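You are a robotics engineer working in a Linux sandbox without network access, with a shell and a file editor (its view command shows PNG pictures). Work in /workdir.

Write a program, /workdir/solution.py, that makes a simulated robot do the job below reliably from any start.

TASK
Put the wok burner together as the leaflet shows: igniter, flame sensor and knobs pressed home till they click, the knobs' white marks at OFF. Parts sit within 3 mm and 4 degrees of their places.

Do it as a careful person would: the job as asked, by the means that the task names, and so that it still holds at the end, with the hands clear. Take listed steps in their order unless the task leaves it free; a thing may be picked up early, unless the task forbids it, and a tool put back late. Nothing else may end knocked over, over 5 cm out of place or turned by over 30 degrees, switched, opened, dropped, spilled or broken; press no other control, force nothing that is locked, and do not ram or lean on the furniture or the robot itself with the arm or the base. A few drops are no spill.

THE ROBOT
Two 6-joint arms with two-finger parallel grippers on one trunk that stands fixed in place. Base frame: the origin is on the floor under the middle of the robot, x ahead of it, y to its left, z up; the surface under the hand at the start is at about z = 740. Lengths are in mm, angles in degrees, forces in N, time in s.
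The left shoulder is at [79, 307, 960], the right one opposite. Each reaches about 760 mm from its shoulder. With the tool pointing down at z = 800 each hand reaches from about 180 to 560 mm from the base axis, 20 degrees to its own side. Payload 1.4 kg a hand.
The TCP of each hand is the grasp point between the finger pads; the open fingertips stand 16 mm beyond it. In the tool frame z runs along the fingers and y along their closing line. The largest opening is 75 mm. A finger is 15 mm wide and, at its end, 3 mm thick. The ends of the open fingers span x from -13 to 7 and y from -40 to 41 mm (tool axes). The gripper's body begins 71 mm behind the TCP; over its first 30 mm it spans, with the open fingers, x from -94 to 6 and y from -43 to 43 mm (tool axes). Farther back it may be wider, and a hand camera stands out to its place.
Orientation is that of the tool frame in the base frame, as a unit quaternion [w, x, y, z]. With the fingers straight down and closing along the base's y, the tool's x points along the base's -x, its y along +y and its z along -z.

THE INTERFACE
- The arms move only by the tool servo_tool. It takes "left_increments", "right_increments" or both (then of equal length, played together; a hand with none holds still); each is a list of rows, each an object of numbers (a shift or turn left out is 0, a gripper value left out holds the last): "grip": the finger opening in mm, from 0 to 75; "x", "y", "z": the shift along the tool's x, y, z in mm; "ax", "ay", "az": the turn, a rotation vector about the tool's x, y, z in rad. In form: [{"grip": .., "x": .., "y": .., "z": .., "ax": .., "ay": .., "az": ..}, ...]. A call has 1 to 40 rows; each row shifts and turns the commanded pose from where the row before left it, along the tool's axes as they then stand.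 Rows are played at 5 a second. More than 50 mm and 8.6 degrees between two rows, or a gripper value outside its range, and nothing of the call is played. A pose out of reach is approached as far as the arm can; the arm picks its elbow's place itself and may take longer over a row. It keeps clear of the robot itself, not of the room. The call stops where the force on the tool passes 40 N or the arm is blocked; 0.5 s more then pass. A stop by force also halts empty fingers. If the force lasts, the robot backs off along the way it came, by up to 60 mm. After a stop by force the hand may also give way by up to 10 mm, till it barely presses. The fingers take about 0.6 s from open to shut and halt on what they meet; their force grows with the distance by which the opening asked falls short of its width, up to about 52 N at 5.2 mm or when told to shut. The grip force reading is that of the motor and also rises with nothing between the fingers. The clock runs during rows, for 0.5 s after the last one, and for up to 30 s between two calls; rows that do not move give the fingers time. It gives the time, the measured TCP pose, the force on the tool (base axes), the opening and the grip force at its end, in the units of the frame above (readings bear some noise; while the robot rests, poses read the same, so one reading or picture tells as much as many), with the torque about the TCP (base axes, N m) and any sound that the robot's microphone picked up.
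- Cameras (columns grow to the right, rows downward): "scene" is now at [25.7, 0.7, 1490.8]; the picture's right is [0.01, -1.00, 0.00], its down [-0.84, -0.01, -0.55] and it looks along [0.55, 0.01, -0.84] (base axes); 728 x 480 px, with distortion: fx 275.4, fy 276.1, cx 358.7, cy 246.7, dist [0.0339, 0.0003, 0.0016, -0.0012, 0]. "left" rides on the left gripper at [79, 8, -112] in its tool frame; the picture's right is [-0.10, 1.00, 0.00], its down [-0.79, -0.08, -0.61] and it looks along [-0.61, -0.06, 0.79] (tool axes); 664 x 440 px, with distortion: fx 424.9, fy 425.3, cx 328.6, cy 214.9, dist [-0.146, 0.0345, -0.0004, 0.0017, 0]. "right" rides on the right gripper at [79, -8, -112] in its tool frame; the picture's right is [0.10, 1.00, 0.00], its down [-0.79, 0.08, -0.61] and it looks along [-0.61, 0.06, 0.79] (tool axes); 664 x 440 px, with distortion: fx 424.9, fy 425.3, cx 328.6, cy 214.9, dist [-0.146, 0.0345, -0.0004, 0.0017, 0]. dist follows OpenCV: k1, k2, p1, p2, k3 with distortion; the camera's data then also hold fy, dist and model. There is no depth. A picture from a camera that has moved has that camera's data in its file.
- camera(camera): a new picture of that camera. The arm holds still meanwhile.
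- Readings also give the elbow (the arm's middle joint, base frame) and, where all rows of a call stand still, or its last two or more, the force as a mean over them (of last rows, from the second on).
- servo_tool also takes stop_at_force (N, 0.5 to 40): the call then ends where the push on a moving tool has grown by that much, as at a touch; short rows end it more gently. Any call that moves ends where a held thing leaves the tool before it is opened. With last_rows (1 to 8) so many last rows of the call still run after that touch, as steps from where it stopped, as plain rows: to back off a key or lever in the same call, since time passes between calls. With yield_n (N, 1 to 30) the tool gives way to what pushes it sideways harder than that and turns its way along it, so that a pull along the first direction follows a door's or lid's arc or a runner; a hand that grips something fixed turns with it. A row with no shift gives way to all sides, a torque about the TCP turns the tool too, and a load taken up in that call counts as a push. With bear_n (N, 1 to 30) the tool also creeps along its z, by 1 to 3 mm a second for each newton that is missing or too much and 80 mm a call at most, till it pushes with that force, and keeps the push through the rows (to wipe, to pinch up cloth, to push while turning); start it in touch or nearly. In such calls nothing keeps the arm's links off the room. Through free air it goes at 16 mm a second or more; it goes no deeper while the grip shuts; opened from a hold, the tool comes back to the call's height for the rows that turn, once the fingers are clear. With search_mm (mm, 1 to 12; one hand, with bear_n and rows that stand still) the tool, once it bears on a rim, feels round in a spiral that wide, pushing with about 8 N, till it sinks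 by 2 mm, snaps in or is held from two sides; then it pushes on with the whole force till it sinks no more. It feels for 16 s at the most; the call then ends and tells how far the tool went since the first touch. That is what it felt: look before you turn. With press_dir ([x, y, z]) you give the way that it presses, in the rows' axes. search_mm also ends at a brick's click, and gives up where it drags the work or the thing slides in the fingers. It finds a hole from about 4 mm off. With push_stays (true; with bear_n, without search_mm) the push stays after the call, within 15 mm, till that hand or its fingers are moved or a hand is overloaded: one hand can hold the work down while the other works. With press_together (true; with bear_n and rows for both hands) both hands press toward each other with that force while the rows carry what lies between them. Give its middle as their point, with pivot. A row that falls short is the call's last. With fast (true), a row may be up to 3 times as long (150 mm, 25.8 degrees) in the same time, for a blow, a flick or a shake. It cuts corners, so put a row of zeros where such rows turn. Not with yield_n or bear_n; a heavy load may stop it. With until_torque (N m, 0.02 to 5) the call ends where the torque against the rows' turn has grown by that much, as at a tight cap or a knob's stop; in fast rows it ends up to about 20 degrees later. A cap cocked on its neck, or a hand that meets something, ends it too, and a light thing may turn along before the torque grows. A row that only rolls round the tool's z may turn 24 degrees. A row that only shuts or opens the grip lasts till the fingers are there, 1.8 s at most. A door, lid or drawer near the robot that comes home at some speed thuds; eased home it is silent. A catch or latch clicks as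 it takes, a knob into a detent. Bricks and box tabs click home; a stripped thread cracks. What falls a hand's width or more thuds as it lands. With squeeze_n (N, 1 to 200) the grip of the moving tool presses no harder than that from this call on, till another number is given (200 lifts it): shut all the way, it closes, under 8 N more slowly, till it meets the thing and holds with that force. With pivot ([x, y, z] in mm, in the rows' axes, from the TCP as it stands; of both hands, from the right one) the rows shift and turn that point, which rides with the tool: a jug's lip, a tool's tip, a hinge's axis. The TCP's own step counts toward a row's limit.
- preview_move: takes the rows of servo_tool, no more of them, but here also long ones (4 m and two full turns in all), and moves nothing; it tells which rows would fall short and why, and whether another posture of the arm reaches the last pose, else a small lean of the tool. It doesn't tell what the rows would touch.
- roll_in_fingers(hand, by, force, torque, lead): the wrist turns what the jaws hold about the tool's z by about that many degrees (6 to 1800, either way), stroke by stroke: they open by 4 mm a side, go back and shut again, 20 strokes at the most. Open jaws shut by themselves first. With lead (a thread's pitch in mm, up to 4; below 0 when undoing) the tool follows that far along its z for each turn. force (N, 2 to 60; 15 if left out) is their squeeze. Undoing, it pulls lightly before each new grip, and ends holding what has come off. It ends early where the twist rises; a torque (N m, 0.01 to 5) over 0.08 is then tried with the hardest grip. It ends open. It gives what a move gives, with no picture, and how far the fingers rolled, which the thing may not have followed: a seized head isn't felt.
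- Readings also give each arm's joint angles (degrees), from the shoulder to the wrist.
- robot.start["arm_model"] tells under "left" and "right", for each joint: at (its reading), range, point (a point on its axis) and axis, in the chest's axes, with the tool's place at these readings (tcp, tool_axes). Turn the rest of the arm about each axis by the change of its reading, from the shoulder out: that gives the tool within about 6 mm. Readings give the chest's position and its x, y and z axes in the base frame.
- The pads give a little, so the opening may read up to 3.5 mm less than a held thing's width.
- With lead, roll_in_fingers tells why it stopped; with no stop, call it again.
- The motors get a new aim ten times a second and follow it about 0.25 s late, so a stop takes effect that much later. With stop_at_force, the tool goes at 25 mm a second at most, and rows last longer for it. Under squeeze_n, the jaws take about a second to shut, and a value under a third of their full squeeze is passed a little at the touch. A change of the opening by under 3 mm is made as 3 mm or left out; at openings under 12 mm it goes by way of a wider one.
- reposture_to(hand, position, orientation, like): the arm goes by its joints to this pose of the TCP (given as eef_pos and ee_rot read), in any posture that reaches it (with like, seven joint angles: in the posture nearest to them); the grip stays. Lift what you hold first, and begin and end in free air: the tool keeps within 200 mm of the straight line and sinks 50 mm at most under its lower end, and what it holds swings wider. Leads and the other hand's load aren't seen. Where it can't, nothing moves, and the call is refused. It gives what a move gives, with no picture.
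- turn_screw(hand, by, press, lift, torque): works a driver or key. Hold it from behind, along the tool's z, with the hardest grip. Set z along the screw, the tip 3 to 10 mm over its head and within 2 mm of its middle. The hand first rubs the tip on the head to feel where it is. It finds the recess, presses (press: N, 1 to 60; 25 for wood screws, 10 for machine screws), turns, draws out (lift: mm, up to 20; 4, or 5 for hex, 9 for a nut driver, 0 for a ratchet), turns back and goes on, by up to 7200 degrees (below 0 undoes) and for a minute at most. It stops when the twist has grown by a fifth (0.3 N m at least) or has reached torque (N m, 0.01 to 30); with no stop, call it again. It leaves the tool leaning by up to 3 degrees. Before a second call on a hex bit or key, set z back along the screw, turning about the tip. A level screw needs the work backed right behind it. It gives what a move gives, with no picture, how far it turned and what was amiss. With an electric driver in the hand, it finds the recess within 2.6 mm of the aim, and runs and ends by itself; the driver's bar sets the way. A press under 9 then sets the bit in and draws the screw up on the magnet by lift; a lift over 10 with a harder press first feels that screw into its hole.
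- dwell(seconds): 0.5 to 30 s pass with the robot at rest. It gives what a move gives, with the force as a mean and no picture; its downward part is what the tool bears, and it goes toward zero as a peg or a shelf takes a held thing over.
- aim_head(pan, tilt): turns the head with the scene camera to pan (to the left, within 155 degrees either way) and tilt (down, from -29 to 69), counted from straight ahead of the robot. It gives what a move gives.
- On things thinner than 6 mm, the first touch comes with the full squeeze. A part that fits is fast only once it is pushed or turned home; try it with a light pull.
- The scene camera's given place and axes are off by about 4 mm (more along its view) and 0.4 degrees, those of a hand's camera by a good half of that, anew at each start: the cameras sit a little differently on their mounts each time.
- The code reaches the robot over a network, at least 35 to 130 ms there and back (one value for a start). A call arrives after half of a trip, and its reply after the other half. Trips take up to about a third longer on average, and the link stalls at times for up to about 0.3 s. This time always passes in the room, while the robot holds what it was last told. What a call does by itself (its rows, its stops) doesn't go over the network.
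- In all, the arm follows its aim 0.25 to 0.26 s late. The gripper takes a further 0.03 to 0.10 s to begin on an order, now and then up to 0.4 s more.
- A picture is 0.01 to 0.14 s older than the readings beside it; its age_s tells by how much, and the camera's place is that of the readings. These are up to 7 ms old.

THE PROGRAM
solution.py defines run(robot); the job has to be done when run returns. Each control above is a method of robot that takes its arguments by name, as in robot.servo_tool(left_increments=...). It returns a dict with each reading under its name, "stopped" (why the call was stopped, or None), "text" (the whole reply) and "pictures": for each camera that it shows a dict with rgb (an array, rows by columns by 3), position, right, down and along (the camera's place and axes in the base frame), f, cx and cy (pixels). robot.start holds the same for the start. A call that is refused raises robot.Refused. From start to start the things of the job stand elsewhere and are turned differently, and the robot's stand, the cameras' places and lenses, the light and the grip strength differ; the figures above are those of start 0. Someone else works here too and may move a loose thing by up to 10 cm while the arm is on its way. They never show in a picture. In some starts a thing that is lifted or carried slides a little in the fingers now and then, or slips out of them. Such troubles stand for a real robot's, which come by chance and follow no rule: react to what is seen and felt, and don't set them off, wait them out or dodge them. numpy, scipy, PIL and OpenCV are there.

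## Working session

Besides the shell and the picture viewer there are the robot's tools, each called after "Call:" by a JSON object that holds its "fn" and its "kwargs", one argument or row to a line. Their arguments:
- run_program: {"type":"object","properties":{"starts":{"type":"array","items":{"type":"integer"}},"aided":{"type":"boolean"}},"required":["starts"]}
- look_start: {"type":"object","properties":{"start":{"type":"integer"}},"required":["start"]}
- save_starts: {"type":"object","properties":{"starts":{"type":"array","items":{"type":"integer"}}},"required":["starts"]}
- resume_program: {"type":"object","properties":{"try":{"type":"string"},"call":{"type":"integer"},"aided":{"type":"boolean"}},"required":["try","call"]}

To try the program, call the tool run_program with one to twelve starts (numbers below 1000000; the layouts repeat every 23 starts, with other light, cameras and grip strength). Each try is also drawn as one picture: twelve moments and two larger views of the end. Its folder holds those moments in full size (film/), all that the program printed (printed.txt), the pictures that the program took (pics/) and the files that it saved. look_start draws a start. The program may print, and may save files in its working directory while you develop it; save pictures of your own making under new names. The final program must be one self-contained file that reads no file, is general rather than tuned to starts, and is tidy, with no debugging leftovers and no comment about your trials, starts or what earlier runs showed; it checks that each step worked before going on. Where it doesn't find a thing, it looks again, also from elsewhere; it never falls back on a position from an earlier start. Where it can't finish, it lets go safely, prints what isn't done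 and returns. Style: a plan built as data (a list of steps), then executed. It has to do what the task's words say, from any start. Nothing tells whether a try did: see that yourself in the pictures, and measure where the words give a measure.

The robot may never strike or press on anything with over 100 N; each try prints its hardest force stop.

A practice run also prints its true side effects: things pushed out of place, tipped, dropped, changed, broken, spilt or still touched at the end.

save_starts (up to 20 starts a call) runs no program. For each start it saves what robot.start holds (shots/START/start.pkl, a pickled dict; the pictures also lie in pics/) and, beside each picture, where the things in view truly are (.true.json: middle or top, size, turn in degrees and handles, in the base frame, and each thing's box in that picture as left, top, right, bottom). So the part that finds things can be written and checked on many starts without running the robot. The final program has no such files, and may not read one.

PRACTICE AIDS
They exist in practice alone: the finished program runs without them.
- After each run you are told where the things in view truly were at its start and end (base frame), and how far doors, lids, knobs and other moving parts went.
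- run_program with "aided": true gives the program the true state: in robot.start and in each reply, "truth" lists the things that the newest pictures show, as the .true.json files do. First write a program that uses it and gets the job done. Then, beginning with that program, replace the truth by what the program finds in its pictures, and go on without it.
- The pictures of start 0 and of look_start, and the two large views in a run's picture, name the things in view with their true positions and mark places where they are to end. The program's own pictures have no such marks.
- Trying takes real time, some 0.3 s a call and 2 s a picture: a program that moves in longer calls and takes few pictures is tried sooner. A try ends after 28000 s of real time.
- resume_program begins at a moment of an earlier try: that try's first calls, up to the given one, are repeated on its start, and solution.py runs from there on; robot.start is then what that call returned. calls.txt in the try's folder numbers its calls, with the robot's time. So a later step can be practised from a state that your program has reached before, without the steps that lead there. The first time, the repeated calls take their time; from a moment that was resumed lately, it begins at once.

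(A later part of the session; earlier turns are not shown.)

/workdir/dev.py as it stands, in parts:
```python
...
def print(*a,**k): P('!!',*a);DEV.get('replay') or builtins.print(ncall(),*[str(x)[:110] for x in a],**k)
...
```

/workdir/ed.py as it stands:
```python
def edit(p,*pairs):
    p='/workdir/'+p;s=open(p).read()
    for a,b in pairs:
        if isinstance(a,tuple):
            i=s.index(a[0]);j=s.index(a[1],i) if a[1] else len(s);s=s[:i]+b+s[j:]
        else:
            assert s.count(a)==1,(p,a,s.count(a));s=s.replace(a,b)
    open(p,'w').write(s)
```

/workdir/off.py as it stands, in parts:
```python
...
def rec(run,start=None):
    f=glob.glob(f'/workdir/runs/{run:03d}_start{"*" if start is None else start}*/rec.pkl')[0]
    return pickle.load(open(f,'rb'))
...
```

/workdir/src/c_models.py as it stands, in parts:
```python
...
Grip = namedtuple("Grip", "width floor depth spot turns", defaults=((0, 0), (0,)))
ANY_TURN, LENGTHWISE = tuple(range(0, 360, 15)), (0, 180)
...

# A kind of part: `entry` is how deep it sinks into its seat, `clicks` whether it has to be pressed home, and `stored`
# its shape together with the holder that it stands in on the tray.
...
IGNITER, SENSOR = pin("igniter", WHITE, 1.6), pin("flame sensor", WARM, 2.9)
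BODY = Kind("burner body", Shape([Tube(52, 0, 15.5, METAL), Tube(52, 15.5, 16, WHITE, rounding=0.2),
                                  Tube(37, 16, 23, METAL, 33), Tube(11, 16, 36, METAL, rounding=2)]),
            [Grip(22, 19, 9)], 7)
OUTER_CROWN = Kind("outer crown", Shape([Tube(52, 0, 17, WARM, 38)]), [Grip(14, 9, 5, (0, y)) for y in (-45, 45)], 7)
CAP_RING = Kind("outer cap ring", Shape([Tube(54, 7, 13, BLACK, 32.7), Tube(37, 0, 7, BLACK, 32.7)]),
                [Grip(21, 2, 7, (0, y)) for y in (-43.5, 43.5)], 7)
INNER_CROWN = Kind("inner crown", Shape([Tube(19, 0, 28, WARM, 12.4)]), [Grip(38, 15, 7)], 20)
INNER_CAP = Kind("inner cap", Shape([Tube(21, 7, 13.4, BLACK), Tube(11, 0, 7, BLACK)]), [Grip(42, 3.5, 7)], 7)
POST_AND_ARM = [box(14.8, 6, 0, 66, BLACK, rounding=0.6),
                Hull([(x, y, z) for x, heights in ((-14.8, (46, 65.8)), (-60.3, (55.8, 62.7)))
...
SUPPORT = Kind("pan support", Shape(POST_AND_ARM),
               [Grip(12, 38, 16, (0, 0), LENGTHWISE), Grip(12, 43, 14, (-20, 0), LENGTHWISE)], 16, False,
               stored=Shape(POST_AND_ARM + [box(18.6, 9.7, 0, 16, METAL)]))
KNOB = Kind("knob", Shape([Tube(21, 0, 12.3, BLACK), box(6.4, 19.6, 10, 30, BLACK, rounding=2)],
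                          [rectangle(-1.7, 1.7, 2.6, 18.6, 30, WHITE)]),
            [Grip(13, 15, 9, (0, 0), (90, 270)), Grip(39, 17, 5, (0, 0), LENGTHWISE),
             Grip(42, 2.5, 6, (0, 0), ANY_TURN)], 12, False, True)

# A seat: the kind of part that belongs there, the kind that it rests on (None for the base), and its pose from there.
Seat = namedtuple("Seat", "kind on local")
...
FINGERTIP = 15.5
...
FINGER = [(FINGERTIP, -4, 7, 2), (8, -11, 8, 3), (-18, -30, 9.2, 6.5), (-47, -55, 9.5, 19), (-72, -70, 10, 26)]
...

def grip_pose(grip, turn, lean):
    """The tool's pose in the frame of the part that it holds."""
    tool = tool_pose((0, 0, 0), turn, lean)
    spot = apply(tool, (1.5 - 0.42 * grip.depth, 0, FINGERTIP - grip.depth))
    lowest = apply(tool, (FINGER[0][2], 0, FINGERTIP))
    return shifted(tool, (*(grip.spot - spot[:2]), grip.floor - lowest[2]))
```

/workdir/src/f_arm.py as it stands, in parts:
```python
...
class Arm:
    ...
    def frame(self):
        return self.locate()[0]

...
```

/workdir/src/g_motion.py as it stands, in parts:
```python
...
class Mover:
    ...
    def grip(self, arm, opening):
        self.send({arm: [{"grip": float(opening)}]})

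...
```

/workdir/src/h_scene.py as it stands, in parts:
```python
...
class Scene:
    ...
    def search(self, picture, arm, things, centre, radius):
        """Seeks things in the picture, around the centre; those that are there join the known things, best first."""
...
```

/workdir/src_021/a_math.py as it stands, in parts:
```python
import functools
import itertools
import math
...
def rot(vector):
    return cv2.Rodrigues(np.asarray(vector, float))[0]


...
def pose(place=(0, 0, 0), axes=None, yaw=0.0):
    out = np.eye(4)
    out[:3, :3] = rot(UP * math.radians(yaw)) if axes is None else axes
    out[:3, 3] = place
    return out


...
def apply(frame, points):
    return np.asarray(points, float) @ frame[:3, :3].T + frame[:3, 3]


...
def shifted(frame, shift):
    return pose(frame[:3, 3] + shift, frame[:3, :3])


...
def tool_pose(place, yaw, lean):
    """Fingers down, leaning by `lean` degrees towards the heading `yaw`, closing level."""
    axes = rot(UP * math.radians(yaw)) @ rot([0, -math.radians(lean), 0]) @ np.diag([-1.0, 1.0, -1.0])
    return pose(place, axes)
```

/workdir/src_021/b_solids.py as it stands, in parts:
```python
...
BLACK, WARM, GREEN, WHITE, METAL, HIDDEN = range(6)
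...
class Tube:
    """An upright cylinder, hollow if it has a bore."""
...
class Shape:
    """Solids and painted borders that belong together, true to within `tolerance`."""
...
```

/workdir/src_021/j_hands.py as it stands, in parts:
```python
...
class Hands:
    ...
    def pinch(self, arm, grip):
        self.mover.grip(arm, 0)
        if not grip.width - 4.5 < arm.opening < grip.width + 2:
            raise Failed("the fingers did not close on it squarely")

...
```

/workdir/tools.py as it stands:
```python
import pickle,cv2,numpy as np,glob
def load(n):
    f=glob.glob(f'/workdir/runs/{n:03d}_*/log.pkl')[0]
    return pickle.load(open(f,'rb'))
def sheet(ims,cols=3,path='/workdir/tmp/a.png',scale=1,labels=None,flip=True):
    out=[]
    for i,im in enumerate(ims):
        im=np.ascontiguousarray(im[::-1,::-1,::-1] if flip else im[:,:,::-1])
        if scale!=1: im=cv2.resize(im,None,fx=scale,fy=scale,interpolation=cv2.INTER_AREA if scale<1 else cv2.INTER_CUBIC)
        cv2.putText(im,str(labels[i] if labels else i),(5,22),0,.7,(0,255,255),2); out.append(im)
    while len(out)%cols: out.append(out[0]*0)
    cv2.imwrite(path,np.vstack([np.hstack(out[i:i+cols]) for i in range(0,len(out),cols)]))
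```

View /workdir/start0/pics/000_scene.png

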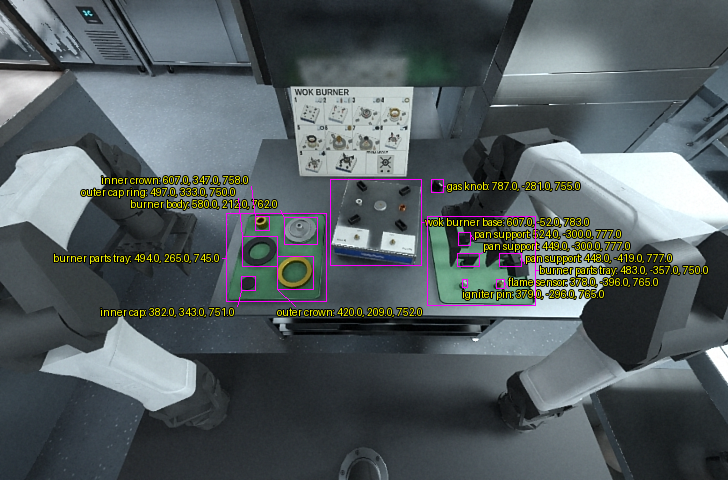

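```bash
cd /workdir && cat t9.py; ls runs/ | tail -15; ls runs/021_start60 runs/022_start1; python ev.py 21 2>&1 | cut -c1-260
```

```text
import off
from off import *
ims=[]
for n,k,R,H in eval(sys.argv[1]):
    sc,arm,gr=off.state(n);pic=sc.look(arm,gr);t=sc.parts[k];fr=t.relative_to(arm.camera)[0];e=inv(fr)[:3,3];a0=math.atan2(e[1],e[0])
    z,a=np.meshgrid(np.arange(H+4,-4,-0.125),a0+np.linspace(-1.2,1.2,500),indexing='ij')
    px=pic.project(apply(fr,np.stack([R*np.cos(a),R*np.sin(a),z],-1)));im=cv2.remap(pic.rgb,px.astype(np.float32),None,cv2.INTER_LINEAR).astype(np.uint8)
    for h in range(0,H+1,2): im[int((H+4-h)*8),:(25 if h%10==0 else 10)]=(255,0,0)
    ims.append(np.pad(im,((0,300-len(im)),(0,0),(0,0))))
sheet(ims,2,flip=False,scale=1)
017_start1
018_start1
019_start1
020_start1
021_start46
021_start48
021_start50
021_start51
021_start55
021_start60
021_start66
021_start68
022_start1
022_start11
022_start13
runs/021_start60:
calls.txt
film
film.png
job_0072.pkl
job_0109.pkl
job_0138.pkl
job_0163.pkl
job_0189.pkl
job_0199.pkl
job_0238.pkl
job_0281.pkl
job_0314.pkl
job_0351.pkl
job_0448.pkl
job_0456.pkl
job_0523.pkl
job_0583.pkl
job_0631.pkl
job_0677.pkl
job_0723.pkl
job_0769.pkl
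job_0815.pkl
log.txt
pics
printed.txt
rec.pkl
solution.py

runs/022_start1:
calls.txt
film
film.png
log.txt
pics
printed.txt
rec.pkl
solution.py
021_start46 657
   short [246]
021_start48 673
021_start50 899
   304 stopped in row 7 (left hand): the held thing left the tool; th from [379 432 772] to [381 433 907] inner cap [382.0, 433.0, 762.0] ->[([362.0, 471.0, 755.0], 140.0, 168), ([362.0, 470.0, 755.0], 140.0, 169), ([361.0, 474.0, 756.0], 140.0, 165)]
021_start51 1012
   486 stopped in row 4 (right hand): the held thing left the tool; t from [383   1 901] to [384   2 962] pan support [376.0, 6.0, 858.0] ->[([405.0, 39.0, 839.0], -140.0, 18), ([443.0, -195.0, 797.0], -88.0, 1), ([312.0, 79.0, 874.0], -64.0, 1)]
   short [581]
021_start55 688
   296 stopped in row 5 (left hand): the held thing left the tool; th from [466 468 770] to [469 470 859] outer cap ring [493.0, 426.0, 754.0] ->[([488.0, 432.0, 750.0], -88.0, 0), ([489.0, 432.0, 750.0], -90.0, 0), ([482.0, 430.0, 755.0], -90.0, 2)]
   372 heard thud
   372 stopped in row 8 (left hand): the held thing left the tool; th from [373 429 777] to [374 431 918] inner cap [378.0, 424.0, 763.0] ->[([388.0, 391.0, 751.0], 100.0, 180), ([388.0, 392.0, 751.0], 101.0, 180), ([394.0, 394.0, 758.0], 100.0, 179)]
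   417 stopped in row 4 (right hand): the held thing left the tool; t from [ 532 -319  814] to [ 507 -321  858] pan support [535.0, -317.0, 790.0] ->[([459.0, -317.0, 794.0], -91.0, 1), ([508.0, 77.0, 923.0], 38.0, 4), ([523.0, 104.0, 881.0], 42.0, 2)]
   503 stopped in row 5 (left hand): the held thing left the tool; th from [320  67 893] to [325  63 960] pan support [313.0, 84.0, 859.0] ->[([243.0, 136.0, 715.0], 125.0, 167), ([63.0, 353.0, 6.0], -12.0, 90), ([535.0, -197.0, 777.0], -91.0, 0)]
   504 heard thud, thud
021_start60 863
   446 heard thud
   short [426]
021_start66 808
   short [691, 692, 695, 697, 698]
021_start68 323
```

```bash
cd /workdir && grep -h "!!" runs/021_*/log.txt runs/022_start13/log.txt | sed -E 's/^ *[0-9]+ +[0-9]+ //' | cut -c1-110 | sort | uniq -c | sort -rn | head -30; echo; tail -12 runs/022_start13/log.txt | cut -c1-220; cat > tmp/mv.py <<'E'
import pickle,glob,numpy as np
for f in sorted(glob.glob('/workdir/runs/0[12]*_start*/rec.pkl')):
    try: s,log=pickle.load(open(f,'rb'))[:2]
    except Exception: continue
    if 'truth' not in s: continue
    seen={};out=[];hands=[]
    for i,(n,k,e) in enumerate([(0,0,s)]+log):
        if 'left_eef_pos' in e: hands+=[e['left_eef_pos'],e['right_eef_pos']]
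        for t in e.get('truth') or []:
            if 'support' in t['name'] or 'knob' in t['name'] or 'tray' in t['name']: continue
            c=np.array(t['centre']);p=seen.get(t['name'])
            if p is not None and np.linalg.norm(c-p[0])>20 and abs(c[2]-p[0][2])<3:
                d=np.linalg.norm(np.array(hands[p[1]-2:])-p[0],axis=1).min()
                if d>(150 if 'base' in t['name'] else 62): out.append((i,t['name'],p[0].astype(int).tolist(),c.astype(int).tolist(),int(d)))
            seen[t['name']]=(c,len(hands))
    if out: print(f.split('/')[-2],out[:4])
E
python tmp/mv.py
```

```text
     16 !! Trying to fit the pan support: the pan support is nowhere to be seen.
     11 !! Trying to fit the igniter: it is not where it was.
      5 !! Trying to fit the knob: it is out of reach.
      5 !! Trying to fit the inner cap: it is out of reach.
      3 !! Trying to fit the pan support: it is not where it was.
      3 !! Not done: fit the pan support, fit the knob, fit the knob
      2 !! panrt a move was cut short
      2 !! knoob a move was cut short
      2 !! Trying to fit the pan support: the hand is held up.
      2 !! Trying to fit the pan support: the hand does not get there.
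      2 !! Trying to fit the pan support: a move was stopped in row 4 (right hand): the held thing left the tool; the 
      2 !! Trying to fit the outer crown: it does not go in.
      2 !! The burner is put together.
      1 !! outng a move was stopped in row 5 (left hand): the arm was blocked; the commanded pose is now the measured 
      1 !! innwn a move was cut short
      1 !! innap it is not where it was
      1 !! igner a move was cut short
      1 !! flaor a move was cut short
      1 !! Trying to fit the pan support: it is out of reach.
      1 !! Trying to fit the pan support: it does not go in.
      1 !! Trying to fit the pan support: a move was stopped in row 5 (left hand): the held thing left the tool; the c
      1 !! Trying to fit the outer cap ring: it is not where it was.
      1 !! Trying to fit the outer cap ring: a move was stopped in row 5 (left hand): the held thing left the tool; th
      1 !! Trying to fit the knob: the hand is held up.
      1 !! Trying to fit the knob: it is not where it was.
      1 !! Trying to fit the inner cap: a move was stopped in row 8 (left hand): the held thing left the tool; the com
      1 !! Trying to fit the inner cap: a move was stopped in row 7 (left hand): the held thing left the tool; the com
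      1 !! Not done: fit the pan support, fit the pan support, fit the pan support, fit the knob, fit the knob
      1 !! Not done: fit the knob
      1 !! Not done: fit the inner cap, fit the pan support, fit the pan support, fit the pan support, fit the pan sup

 55  132 TAKE flaor [ 348. -349.  744.] right w 12 lean 0 last [  41. -102.    5.] cost 5
 58  137 !! flaor a move was cut short
 58  137 TAKE knoob [ 585. -380.  744.] right w 42 lean 15 last [ 73. 134.   3.] cost 8
 61  142 !! knoob a move was cut short
 61  142 TAKE knoob [ 585. -235.  744.] right w 13 lean 15 last [-73. 134.   3.] cost 7
 64  147 !! knoob a move was cut short
 64  147 TAKE panrt [ 421. -274.  744.] right w 12 lean 15 last [-34. -30.   4.] cost 9
 67  152 !! panrt a move was cut short
 67  152 TAKE panrt [ 419. -395.  744.] right w 12 lean 10 last [ 88. -32.   4.] cost 7
 70  157 !! panrt a move was cut short
 70  157 DROPPED
 74  165 END []
020_start1 [(29, 'burner body', [421, 5, 828], [450, 4, 828], 86), (29, 'outer crown', [421, 5, 834], [450, 4, 834], 85), (29, 'outer cap ring', [421, 4, 842], [450, 3, 842], 86), (29, 'inner crown', [420, 5, 840], [449, 4, 840], 85)]
021_start46 [(632, 'burner body', [456, -46, 828], [485, -47, 828], 84), (632, 'outer crown', [456, -46, 834], [485, -47, 834], 83), (632, 'outer cap ring', [455, -45, 842], [484, -46, 842], 81), (632, 'inner crown', [456, -46, 840], [485, -47, 840], 82)]
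021_start48 [(648, 'burner body', [478, 6, 828], [499, 5, 828], 90), (648, 'outer crown', [477, 6, 834], [499, 5, 834], 89), (648, 'outer cap ring', [478, 7, 842], [499, 5, 842], 90), (648, 'inner crown', [478, 6, 840], [499, 5, 840], 90)]
021_start50 [(873, 'burner body', [437, 16, 828], [462, 18, 828], 84), (873, 'outer crown', [436, 16, 834], [462, 18, 834], 83), (873, 'outer cap ring', [436, 15, 842], [461, 18, 842], 82), (873, 'inner crown', [436, 16, 840], [462, 19, 840], 83)]
021_start51 [(985, 'burner body', [461, 56, 828], [485, 56, 828], 90), (985, 'outer crown', [461, 56, 834], [484, 56, 834], 90), (985, 'outer cap ring', [448, 76, 859], [472, 76, 859], 70), (985, 'inner crown', [461, 56, 840], [484, 56, 840], 91)]
021_start55 [(662, 'burner body', [471, 54, 828], [494, 52, 828], 86), (662, 'outer crown', [471, 54, 834], [493, 52, 834], 85), (662, 'outer cap ring', [471, 55, 842], [493, 52, 842], 84), (662, 'inner crown', [470, 54, 840], [493, 52, 840], 85)]
021_start60 [(836, 'burner body', [473, 47, 828], [493, 44, 828], 92), (836, 'outer crown', [472, 47, 834], [492, 44, 834], 90), (836, 'outer cap ring', [472, 47, 842], [492, 45, 842], 90), (836, 'inner crown', [472, 47, 840], [492, 44, 840], 90)]
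021_start66 [(783, 'burner body', [457, 144, 828], [485, 145, 828], 87), (783, 'outer crown', [456, 144, 834], [484, 145, 834], 86), (783, 'outer cap ring', [456, 144, 842], [484, 145, 842], 86), (783, 'inner crown', [457, 144, 840], [485, 145, 840], 86)]
021_start68 [(296, 'burner body', [442, 84, 828], [462, 83, 828], 88), (296, 'inner crown', [441, 84, 840], [461, 83, 840], 89), (296, 'igniter pin', [371, 84, 831], [391, 83, 831], 78), (297, 'burner body', [462, 83, 828], [482, 84, 828], 88)]
022_start13 [(49, 'inner crown', [2343, 602, 19], [2720, 389, 19], 1800), (50, 'inner crown', [2720, 389, 19], [2980, 242, 19], 2117), (51, 'inner crown', [2980, 242, 19], [3157, 141, 19], 2380), (52, 'inner crown', [3157, 141, 19], [3439, -18, 19], 2549)]
```

```bash
cd /workdir && python t9.py "[(168,3,52,17),(243,5,19,28),(241,5,19,28),(166,3,52,17)]"; cat x_drop.py; cat t6.py
```

```text
QUIET=True
def _run(rec):
    job=Job(rec);job.survey();sc=job.scene;mv=job.mover;H=job.hands;rng=np.random.default_rng(int(abs(rec.start['left_eef_pos'][0])*10))
    try: sc.find([p for p in sc.parts if p.kind is KNOB])
    except Failed: pass
    todo=[p for k in (INNER_CAP,INNER_CROWN,CAP_RING,IGNITER,SENSOR,KNOB,SUPPORT) for p in [p for p in sc.parts if p.kind is k and p in sc.things][:2]]
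    for p in todo:
        try:
            here=p.frame();tray=min(sc.trays,key=lambda t:abs(t.frame()[1,3]-here[1,3]))
            site=Site(tray,inv(pose(tray.frame()[:3,3],sc.base.frame()[:3,:3]))@here,p.kind.entry)
            hop=Planner(sc,p).first_hop([],site)
            if not hop: continue
            arm=hop.arm;DEV.pop('part',0)
            try:
                H.take(p,hop);mv.glide(arm,shifted(arm.aim,(p.kind.entry+10)*UP),5)
                place=np.array([np.clip(here[0,3],440,540),np.clip(here[1,3],tray.frame()[1,3]-60,tray.frame()[1,3]+60),TABLE+100])
                if p.kind is SUPPORT: tool=shifted(arm.frame(),np.array([0,rng.choice([-25,25]),45]))
                else: tool=tool_pose(place+(40*UP if p.kind in(INNER_CAP,CAP_RING,INNER_CROWN) else 0),arm.outward(place),rng.uniform(100,125) if p.kind in(INNER_CAP,CAP_RING,INNER_CROWN) else rng.uniform(50,80))
                mv.travel(arm,tool)
            finally:
                if arm.load: arm.load=None;p.attach(sc.belief);sc.things.remove(p)
                mv.grip(arm,70);mv.glide(arm,shifted(arm.aim,60*UP),20)
        except Failed as f: print(nm(p),f)
    P('DROPPED');T={}
    def note():
        for t in rec.log[-1][2].get('truth') or []:
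            if 'base' not in t['name'] and 'tray' not in t['name']: T[t['name'],tuple(np.array(t['centre'])//8)]=t
    for tray in sc.trays:
        for v in sc.tray_views(tray,FIRST_VIEWS+[(200,0,0)]): sc.seek([],*v);note()
    done=[]
    for t in sorted(T.values(),key=lambda t:t['centre'][1]):
        c=np.array(t['centre'])
        if (t['tilt']>8 or 'cap' in t['name'] or 'knob' in t['name'] or 'inner' in t['name']) and c[2]>700 and all(np.linalg.norm(c-d)>10 for d in done):
            done.append(c);print(t['name'],t['centre'],t['yaw'],t['tilt'])
            try:
                sc.seek([],c[:2],270);P('VIEW',t['name'],t['centre'],t['yaw'],t['tilt'])
            except Failed as f: print(f)
# planner on true layouts
from off import *
import json
class R: pass
def truth(st):
    T={}
    for f in glob.glob(f'/workdir/shots/{st}/pics/*.true.json'):
        for t in json.load(open(f))['things']: T[(t['name'],tuple(t['centre']))]=t
    return list(T.values())
KINDS={k.name:k for k in (BODY,OUTER_CROWN,CAP_RING,INNER_CROWN,INNER_CAP,SUPPORT,IGNITER,SENSOR,KNOB)}
def mock(st):
    r=R();r.start=pickle.load(open(f'/workdir/shots/{st}/start.pkl','rb'));sc=Scene(r)
    for t in truth(st):
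        k=IGNITER if 'igniter' in t['name'] else KNOB if 'knob' in t['name'] else KINDS.get(t['name']);f=pose((*t['centre'][:2],t['foot_top_z'][0]),yaw=t['yaw'])
        if k: th=Thing(sc.belief,stored(k),k)
        elif 'tray' in t['name']: th=Thing(sc.belief,TRAY);sc.trays.append(th);f=pose(f[:3,3],yaw=wrap(t['yaw']*2+180)/2 if t['size'][0]>t['size'][1] else t['yaw'])
        elif 'base' in t['name']: th=sc.base=Thing(sc.belief,BASE)
        else: continue
        if k is SUPPORT: f=f@pose((22.5,0,0))
        th.put(sc.belief,f,np.zeros(6));sc.things.append(th)
    return sc

if __name__=='__main__':
  for st in map(int,sys.argv[1:]):
    sc=mock(st);b=sc.base
    if len(sc.trays)<2: continue
    tp=np.mean([t.frame()[:3,3] for t in sc.trays],0);b.put(sc.belief,pose((tp[0]-60,tp[1],TABLE),yaw=round(yaw_of(b.frame())/90)*90),np.zeros(6))
    job=Job.__new__(Job);job.scene=sc;job.mover=sc.mover;job.hands=Hands(sc);job.free_seats=list(SEATS);job.fitted=[];job.mishaps=0
    sc.find=lambda parts:parts
    out=[];t0=time.time();hops=0
    for k in [s.kind for s in SEATS]:
        seat=max((seat for seat in job.free_seats if seat.kind is k),key=lambda seat:sc.site_frame(job.site_of(seat))[:2,3]@[2,1])
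        parts=[t for t in sc.things if t.kind is k and all(t is not d for d,_ in job.fitted)];txt=k.name[:2]+k.name[-1]+':'
        for n in range(4):
            try: p,h=job.choose(seat,parts)
            except Failed: txt+='NONE' if parts else '-';break
            parts=[p];hops+=1
            a=p.frame()@h.hold;p.shape=k.shape;p.put(b,inv(b.frame())@sc.site_frame(h.site)@h.spin,np.zeros(6));c=p.frame()@h.hold
            el=lambda f:math.degrees(h.arm.chain.inverse(f)[2])
            txt+='%s%.0f'%(h.arm.side[0].upper(),180-tilt_of(h.hold))+('(e%.0f)'%el(c) if el(c)<45 else '')+('(p%.0f)'%el(a) if el(a)<35 else '')+('' if h.is_last else 'F%d,%d'%tuple(h.site.local[:2,3]) if not h.site.entry else '>')
            if h.is_last: job.fitted.append((p,seat));job.free_seats=[o for o in job.free_seats if o is not seat];break
        if k in (SUPPORT,KNOB) or len(txt)>7: out.append(txt)
    print(st,int(tp[1]),'%.0fs'%(time.time()-t0),hops,' '.join(out).replace('pat:','').replace('knb:','k:'),flush=True)
```

View /workdir/tmp/a.png

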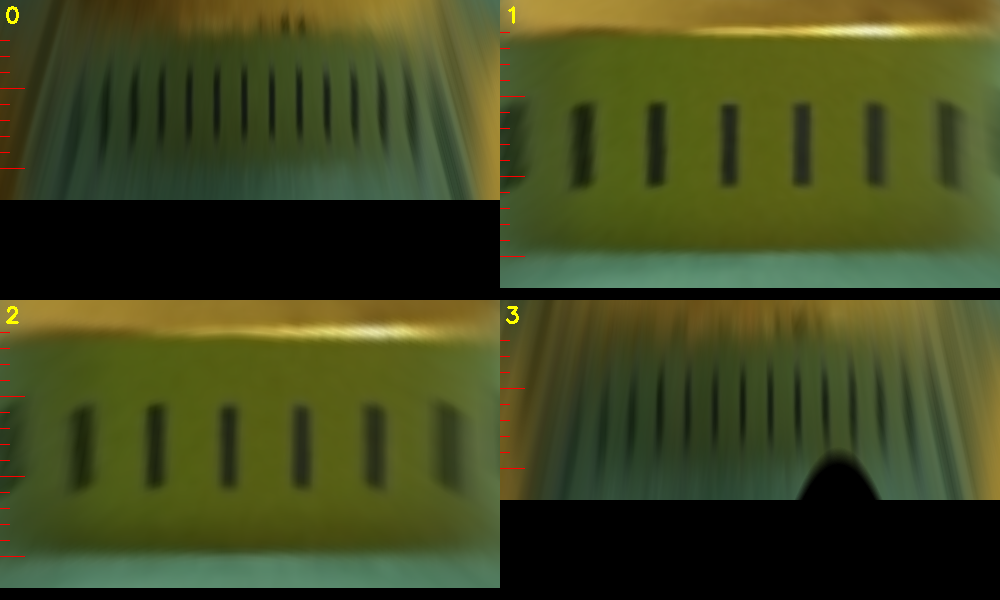

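```bash
cd /workdir && python - <<'E'
import off,numpy as np
s,log=off.rec(22,13)[:2]
for i in range(38,62):
    n,k,e=log[i-1]
    if n!='servo_tool': continue
    sd='left' if 'left' in ''.join(k) else 'right'
    print(i,sd,len(k[sd+'_increments']),np.array(e[sd+'_eef_pos'],int),np.array(e[sd+'_joint angles'],int),e['stopped'] and e['stopped'][:50], [l[:230] for l in e['text'].split('\n') if 'reach' in l][:1] if i in(53,54,55,57,58) else 'reach' in e['text'])
E
```

```text
38 left 1 [583 370 774] [-7 62  0 56 43 88 -4] None False
39 left 1 [583 370 773] [-7 62  0 56 43 88 -4] None False
40 left 1 [582 370 772] [-7 63  0 55 45 88 -4] None False
41 left 1 [582 371 773] [-8 63  0 54 45 88 -4] None False
42 left 1 [582 372 773] [-8 63  0 54 45 87 -4] None False
43 left 1 [582 372 771] [-8 62  0 56 43 88 -4] None False
45 left 10 [578 371 793] [-8 61  0 53 48 88 -4] None False
46 left 40 [826 405 970] [ -6  96   0   8 -36  94  -2] stopped in row 40 (left hand): the arm was blocked False
47 left 1 [825 404 977] [ -6  95   0  10 -39  94  -2] None False
48 left 5 [829 402 974] [ -6  95   0   7 -31  94  -2] None True
49 left 1 [829 403 973] [ -6  95   0   7 -30  94  -2] None False
50 left 38 [ 828  402 1028] [ -6  89   0   7 -27  94  -2] None True
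51 left 1 [ 829  402 1025] [ -6  89   0   7 -26  94  -2] None False
52 left 5 [ 824  403 1068] [ -6  83   0   8 -19  94  -2] stopped in row 5 (left hand): the arm was blocked; False
53 left 37 [ 820  428 1018] [-8 83  0  7 -4 94 -3] None ['left hand out of reach, approached as far as the arm can: row 9 (row 9: joint 3 at its end (1 is at the shoulder); short by 11.0 mm and 3.0 degrees)']
54 right 1 [ 277 -423  984] [-29  -7   0 109  64  87  -9] None []
55 right 5 [ 278 -422 1044] [-29  -5   0  94  77  87  -9] None []
56 left 35 [ 814  433 1029] [-9 81  0  7 -1 93 -3] None True
57 right 1 [ 278 -422 1044] [-29  -5   0  94  77  87  -9] None []
58 right 5 [ 278 -422 1104] [-29 -14   0  89  77  87  -9] None []
59 left 34 [ 804  444 1037] [-10  78   0   7   4  93  -3] None True
60 right 1 [ 277 -422 1104] [-29 -14   0  89  77  87  -9] None False
61 right 5 [ 294 -432 1166] [-29  -7   0  69  84  87  -9] None False
```

```bash
cd /workdir
python - <<'E'
import glob,re,numpy as np
b=[];rel=[]
for f in glob.glob('/workdir/runs/021_*/log.txt'):
    L=open(f).read().split('\n')
    for i,l in enumerate(L):
        if ' load ' in l and 'look' in L[i-1]:
            m=re.search(r'base(\d\.\d+)',L[i-1]);b.append(float(m[1]) if m else -1)
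        if 'released' in l and 'look' in L[i-1]: rel.append((f[-12:-8],L[i-1][:170]))
b=np.array(b);print(len(b),(b<0).sum(),np.percentile(b[b>=0],[0,1,5,25,50]))
for r in rel[:22]: print(*r)
E
```

```text
412 21 [0.05  0.427 0.665 0.77  0.83 ]
rt60 109  234    look l f0.83 tray0.84 tray0.88 base0.87 igner0.79 panrt0.44 burdy0.96
rt60 138  280    look r f0.73 tray0.43 base0.78 igner0.66 flaor0.70 panrt0.90 outwn0.95 burdy0.94 outng0.97
rt60 163  321    look l f0.76 tray0.94 base0.82 panrt0.70 burdy0.72
rt60 189  359    look l f0.78 tray0.84 base0.88 igner0.79 flaor0.83 outwn0.90 outng0.92 innwn0.93
rt60 199  375    look l f0.91 tray0.91 innwn0.92
rt60 238  426    look l f0.90 tray0.65 base0.82 igner0.88 flaor0.89 panrt0.84 panrt0.95 panrt0.85 panrt0.79 outwn0.74 burdy0.82 outng0.77
rt60 281  482    look l f0.80 tray0.95 base0.76 igner0.88 panrt0.96 panrt0.79 outwn0.81 burdy0.79 innwn0.79 outng0.75
rt60 314  526    look l f0.97 tray0.85 base0.85 igner0.89 panrt0.85 panrt0.96 panrt0.88 panrt0.83 innap0.68 outwn0.44 burdy0.76 innwn0.56 outng0.72
rt60 351  596    look r f0.81 tray0.96 base0.90 igner0.48 panrt0.95 outng0.88
rt60 375  632    look r f0.73 tray0.95 base0.89 panrt0.98
rt60 448  747    look l f0.80 tray0.84 base0.86 igner0.91 flaor0.87 panrt0.94 panrt0.55 panrt0.84 panrt0.05 innap0.49 outwn0.83 burdy0.82 outng0.78
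rt60 456  757    look l f0.87 tray0.89 base0.85 igner0.87 flaor0.82 panrt0.85 panrt0.62 panrt0.95 innap0.67 outwn0.82 burdy0.86 innwn0.79 outng0.80
rt60 488  805    look r f0.67 tray0.52 tray0.76 base0.90 panrt0.87 panrt0.91 innap0.62 outwn0.83 burdy0.83 innwn0.79 outng0.54
rt60 523  860    look l f0.86 tray0.93 base0.79 flaor0.79 panrt0.95 panrt0.69 outng0.85
rt60 549  911    look r f0.50 tray0.96 tray0.59 base0.90 flaor0.63 panrt0.94 panrt0.80 panrt0.95 innap0.30 outwn0.90 burdy0.90 outng0.84
rt60 583  967    look l f0.77 tray0.88 tray0.93 base0.68 igner0.91 panrt0.90 panrt0.72 panrt0.87 innap0.51 outwn0.76 burdy0.74 outng0.62
rt51 107  233    look l f0.77 tray0.78 tray0.84 base0.87 igner0.86 panrt0.76 knoob0.92 burdy0.96
rt51 159  310    look r f0.73 tray0.58 base0.79 igner0.54 flaor0.81 panrt0.91 outwn0.93 burdy0.95 outng0.94
rt51 187  354    look l f0.82 tray0.93 base0.83 panrt0.91 burdy0.66
rt51 215  393    look l f0.81 tray0.80 base0.85 igner0.68 flaor0.83 outwn0.86 burdy0.63 outng0.91 innwn0.88
rt51 247  435    look l f0.89 tray0.69 base0.83 igner0.86 flaor0.81 panrt0.95 panrt0.96 outwn0.79 burdy0.83 outng0.82
rt51 271  473    look l f0.86 tray0.95 base0.81 panrt0.96 panrt0.76 knoob0.93 outwn0.70 burdy0.63 outng0.74 innwn0.70
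```

```bash
cd /workdir && cat > tmp/e1.py <<'E'
import sys;sys.path.insert(0,'/workdir')
from ed import edit
edit('src/a_math.py',("import functools\n","import contextlib\nimport functools\n"))
edit('src/c_models.py',
(("# A kind of part: `entry`","BODY = Kind("),'''# A pinch picks up a part that has fallen over: the width, the spot held, and the part's axis that the fingers close along.
Pinch = namedtuple("Pinch", "width spot axis")
X, Y, Z = range(3)

# A kind of part: `entry` is how deep it sinks into its seat, `clicks` whether it has to be pressed home, and `stored`
# its shape together with the holder that it stands in on the tray.
Kind = namedtuple("Kind", "name shape grips pinches entry is_round clicks stored", defaults=(True, False, None))


def pin(name, look, tip):
    top = [Tube(4, 29, 31, METAL, rounding=0.3), Tube(tip, 31, 42, METAL)]
    return Kind(name, Shape([Tube(6, 0, 29, look), *top]), [Grip(12, 16, 8)], [Pinch(12, (0, 0, 5), X)], 12, clicks=True,
                stored=Shape([Tube(6, 11, 29, look), *top, Tube(10, 0, 12, METAL, 7)]))


IGNITER, SENSOR = pin("igniter", WHITE, 1.6), pin("flame sensor", WARM, 2.9)
'''),
("[Grip(22, 19, 9)], 7)","[Grip(22, 19, 9)], [Pinch(22, (0, 0, 30), X), Pinch(16, (45, 0, 8), Z)], 7)"),
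("[Grip(14, 9, 5, (0, y)) for y in (-45, 45)], 7)","[Grip(14, 9, 5, (0, y)) for y in (-45, 45)],\n                   [Pinch(14, (45, 0, 8.5), X), Pinch(17, (45, 0, 8.5), Z)], 7)"),
("[Grip(21, 2, 7, (0, y)) for y in (-43.5, 43.5)], 7)","[Grip(21, 2, 7, (0, y)) for y in (-43.5, 43.5)],\n                [Pinch(21, (43.5, 0, 10), X), Pinch(6, (47, 0, 10), Z)], 7)"),
("[Grip(38, 15, 7)], 20)","[Grip(38, 15, 7)],\n                   [Pinch(38, (0, 0, 7), X), Pinch(28, (12, 0, 14), Z)], 20)"),
("[Grip(42, 3.5, 7)], 7)","[Grip(42, 3.5, 7)],\n                 [Pinch(42, (0, 0, 10), X), Pinch(22, (0, 0, 3), X), Pinch(13, (5, 0, 7), Z)], 7)"),
("Grip(12, 43, 14, (-20, 0), LENGTHWISE)], 16, False,\n               stored","Grip(12, 43, 14, (-20, 0), LENGTHWISE)],\n               [Pinch(width, (0, 0, z), axis) for width, axis in ((30, X), (12, Y)) for z in (10, 25)]\n               + [Pinch(12, (-42, 0, 58), axis) for axis in (Y, Z)], 16, False,\n               stored"),
("Grip(42, 2.5, 6, (0, 0), ANY_TURN)], 12, False, True)","Grip(42, 2.5, 6, (0, 0), ANY_TURN)],\n            [Pinch(42, (0, 0, 6), X), Pinch(42, (0, 0, 6), Y), Pinch(13, (0, 0, 22), X), Pinch(30, (0, 0, 15), Z)],\n            12, False, True)"),
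(("def grip_pose(",None),'''def pad_spot(depth):
    """The middle of the pads, that far from the fingertips, in the tool frame."""
    return np.array([1.5 - 0.42 * depth, 0, FINGERTIP - depth])


def grip_pose(grip, turn, lean):
    """The tool's pose in the frame of the part that it holds."""
    tool = tool_pose((0, 0, 0), turn, lean)
    spot, lowest = apply(tool, [pad_spot(grip.depth), (FINGER[0][2], 0, FINGERTIP)])
    return shifted(tool, (*(grip.spot - spot[:2]), grip.floor - lowest[2]))


def pinch_poses(pinch, depth):
    """The tool's poses in the frame of the part, from all around the line that the fingers close along."""
    axes = np.roll(np.eye(3), pinch.axis - Y, axis=0)
    return [pose(pinch.spot, axes @ rot([0, math.radians(turn), 0])) @ pose(yaw=roll) @ pose(-pad_spot(depth))
            for turn in ANY_TURN for roll in LENGTHWISE]


'''))
E
python tmp/e1.py && tail -5 src/c_models.py && tail -3 src/b_solids.py && python - <<'E'
import off
from off import *
for k in (IGNITER,BODY,CAP_RING,INNER_CAP,INNER_CROWN,SUPPORT,KNOB): print(k.name,len(k.shape.points),k.shape.middle,k.shape.reach)
for ax in range(3): print(pinch_poses(Pinch(1,(0,0,0),ax),5)[0][:3,1],np.linalg.det(pinch_poses(Pinch(1,(0,0,0),ax),5)[0]))
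s,log=rec(22,1)[:2]
for i in range(180,len(log)+1):
    n,k,e=log[i-1]
    if n=='camera': print(i,k['camera'],[(t['name'][:9],t['centre'],t['yaw'],t['tilt']) for t in e['truth'] if t['tilt']>8])
print(log[-2][2]['truth'][0] if log[-2][2].get('truth') else '')
E
```

```text
    axes = np.roll(np.eye(3), pinch.axis - Y, axis=0)
    return [pose(pinch.spot, axes @ rot([0, math.radians(turn), 0])) @ pose(yaw=roll) @ pose(-pad_spot(depth))
            for turn in ANY_TURN for roll in LENGTHWISE]


    return min(other.distance(apply(relative, shape.points)), shape.distance(apply(inv(relative), other.points)))


igniter 120 [-0.02  0.   21.  ] 24.84678905350679
burner body 572 [-0.03  0.   18.  ] 58.0527024626712
outer cap ring 480 [-0.03  0.    6.5 ] 57.41600875043272
inner cap 156 [-0.03  0.    6.7 ] 25.067222100077615
inner crown 156 [-0.03  0.   14.  ] 26.621200620377092
pan support 220 [-22.75   0.    33.  ] 53.19446772101402
knob 220 [-0.03  0.   15.  ] 28.827742665865205
[1. 0. 0.] 1.0
[0. 1. 0.] 1.0
[0. 0. 1.] 1.0
180 right [('inner cro', [646.0, 403.0, 759.0], 88.0, 90), ('pan suppo', [361.0, -389.0, 756.0], -90.0, 90), ('pan suppo', [485.0, -178.0, 757.0], -88.0, 54), ('igniter p', [410.0, -195.0, 750.0], 94.0, 90), ('flame sen', [426.0, -347.0, 750.0], -97.0, 90), ('gas knob', [497.0, -342.0, 759.0], 38.0, 128)]
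182 right [('inner cro', [646.0, 403.0, 759.0], 88.0, 90), ('pan suppo', [361.0, -389.0, 756.0], -90.0, 90), ('pan suppo', [485.0, -178.0, 757.0], -88.0, 54), ('igniter p', [410.0, -195.0, 750.0], 94.0, 90), ('flame sen', [426.0, -347.0, 750.0], -97.0, 90), ('gas knob', [497.0, -342.0, 759.0], 38.0, 128)]
184 right [('inner cro', [646.0, 403.0, 759.0], 88.0, 90), ('pan suppo', [361.0, -389.0, 756.0], -90.0, 90), ('pan suppo', [485.0, -178.0, 757.0], -88.0, 54), ('igniter p', [410.0, -195.0, 750.0], 94.0, 90), ('flame sen', [426.0, -347.0, 750.0], -97.0, 90), ('gas knob', [497.0, -342.0, 759.0], 38.0, 128)]
186 right [('inner cro', [646.0, 403.0, 759.0], 88.0, 90), ('pan suppo', [361.0, -389.0, 756.0], -90.0, 90), ('pan suppo', [485.0, -178.0, 757.0], -88.0, 54), ('igniter p', [410.0, -195.0, 750.0], 94.0, 90), ('flame sen', [426.0, -347.0, 750.0], -97.0, 90), ('gas knob', [497.0, -342.0, 759.0], 38.0, 128)]
188 right [('inner cro', [646.0, 403.0, 759.0], 88.0, 90), ('pan suppo', [361.0, -389.0, 756.0], -90.0, 90), ('pan suppo', [485.0, -178.0, 757.0], -88.0, 54), ('igniter p', [410.0, -195.0, 750.0], 94.0, 90), ('flame sen', [426.0, -347.0, 750.0], -97.0, 90), ('gas knob', [497.0, -342.0, 759.0], 38.0, 128)]
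190 right [('inner cro', [646.0, 403.0, 759.0], 88.0, 90), ('pan suppo', [361.0, -389.0, 756.0], -90.0, 90), ('pan suppo', [485.0, -178.0, 757.0], -88.0, 54), ('igniter p', [410.0, -195.0, 750.0], 94.0, 90), ('flame sen', [426.0, -347.0, 750.0], -97.0, 90), ('gas knob', [497.0, -342.0, 759.0], 38.0, 128)]
192 right [('inner cro', [646.0, 403.0, 759.0], 88.0, 90), ('pan suppo', [361.0, -389.0, 756.0], -90.0, 90), ('pan suppo', [485.0, -178.0, 757.0], -88.0, 54), ('igniter p', [410.0, -195.0, 750.0], 94.0, 90), ('flame sen', [426.0, -347.0, 750.0], -97.0, 90), ('gas knob', [497.0, -342.0, 759.0], 38.0, 128)]
194 right [('inner cro', [646.0, 403.0, 759.0], 88.0, 90), ('pan suppo', [361.0, -389.0, 756.0], -90.0, 90), ('pan suppo', [485.0, -178.0, 757.0], -88.0, 54), ('igniter p', [410.0, -195.0, 750.0], 94.0, 90), ('flame sen', [426.0, -347.0, 750.0], -97.0, 90), ('gas knob', [497.0, -342.0, 759.0], 38.0, 128)]
196 right [('inner cro', [646.0, 403.0, 759.0], 88.0, 90), ('pan suppo', [361.0, -389.0, 756.0], -90.0, 90), ('pan suppo', [485.0, -178.0, 757.0], -88.0, 54), ('igniter p', [410.0, -195.0, 750.0], 94.0, 90), ('flame sen', [426.0, -347.0, 750.0], -97.0, 90), ('gas knob', [497.0, -342.0, 759.0], 38.0, 128)]
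198 right [('inner cro', [646.0, 403.0, 759.0], 88.0, 90), ('pan suppo', [361.0, -389.0, 756.0], -90.0, 90), ('pan suppo', [485.0, -178.0, 757.0], -88.0, 54), ('igniter p', [410.0, -195.0, 750.0], 94.0, 90), ('flame sen', [426.0, -347.0, 750.0], -97.0, 90), ('gas knob', [497.0, -342.0, 759.0], 38.0, 128)]
201 left [('inner cro', [646.0, 403.0, 759.0], 88.0, 90), ('pan suppo', [361.0, -389.0, 756.0], -90.0, 90), ('pan suppo', [485.0, -178.0, 757.0], -88.0, 54), ('igniter p', [410.0, -195.0, 750.0], 94.0, 90), ('flame sen', [426.0, -347.0, 750.0], -97.0, 90), ('gas knob', [497.0, -342.0, 759.0], 38.0, 128)]
203 left [('inner cro', [646.0, 403.0, 759.0], 88.0, 90), ('pan suppo', [361.0, -389.0, 756.0], -90.0, 90), ('pan suppo', [485.0, -178.0, 757.0], -88.0, 54), ('igniter p', [410.0, -195.0, 750.0], 94.0, 90), ('flame sen', [426.0, -347.0, 750.0], -97.0, 90), ('gas knob', [497.0, -342.0, 759.0], 38.0, 128)]
205 left [('inner cro', [646.0, 403.0, 759.0], 88.0, 90), ('pan suppo', [361.0, -389.0, 756.0], -90.0, 90), ('pan suppo', [485.0, -178.0, 757.0], -88.0, 54), ('igniter p', [410.0, -195.0, 750.0], 94.0, 90), ('flame sen', [426.0, -347.0, 750.0], -97.0, 90), ('gas knob', [497.0, -342.0, 759.0], 38.0, 128)]
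206 scene [('inner cro', [646.0, 403.0, 759.0], 88.0, 90), ('pan suppo', [361.0, -389.0, 756.0], -90.0, 90), ('pan suppo', [485.0, -178.0, 757.0], -88.0, 54), ('igniter p', [410.0, -195.0, 750.0], 94.0, 90), ('flame sen', [426.0, -347.0, 750.0], -97.0, 90), ('gas knob', [497.0, -342.0, 759.0], 38.0, 128)]
{'name': 'wok burner base', 'centre': [605.0, -4.0, 783.0], 'size': [260.0, 290.0, 86.0], 'yaw': -93.0, 'tilt': 0, 'foot_top_z': [740.0, 826.0]}
```

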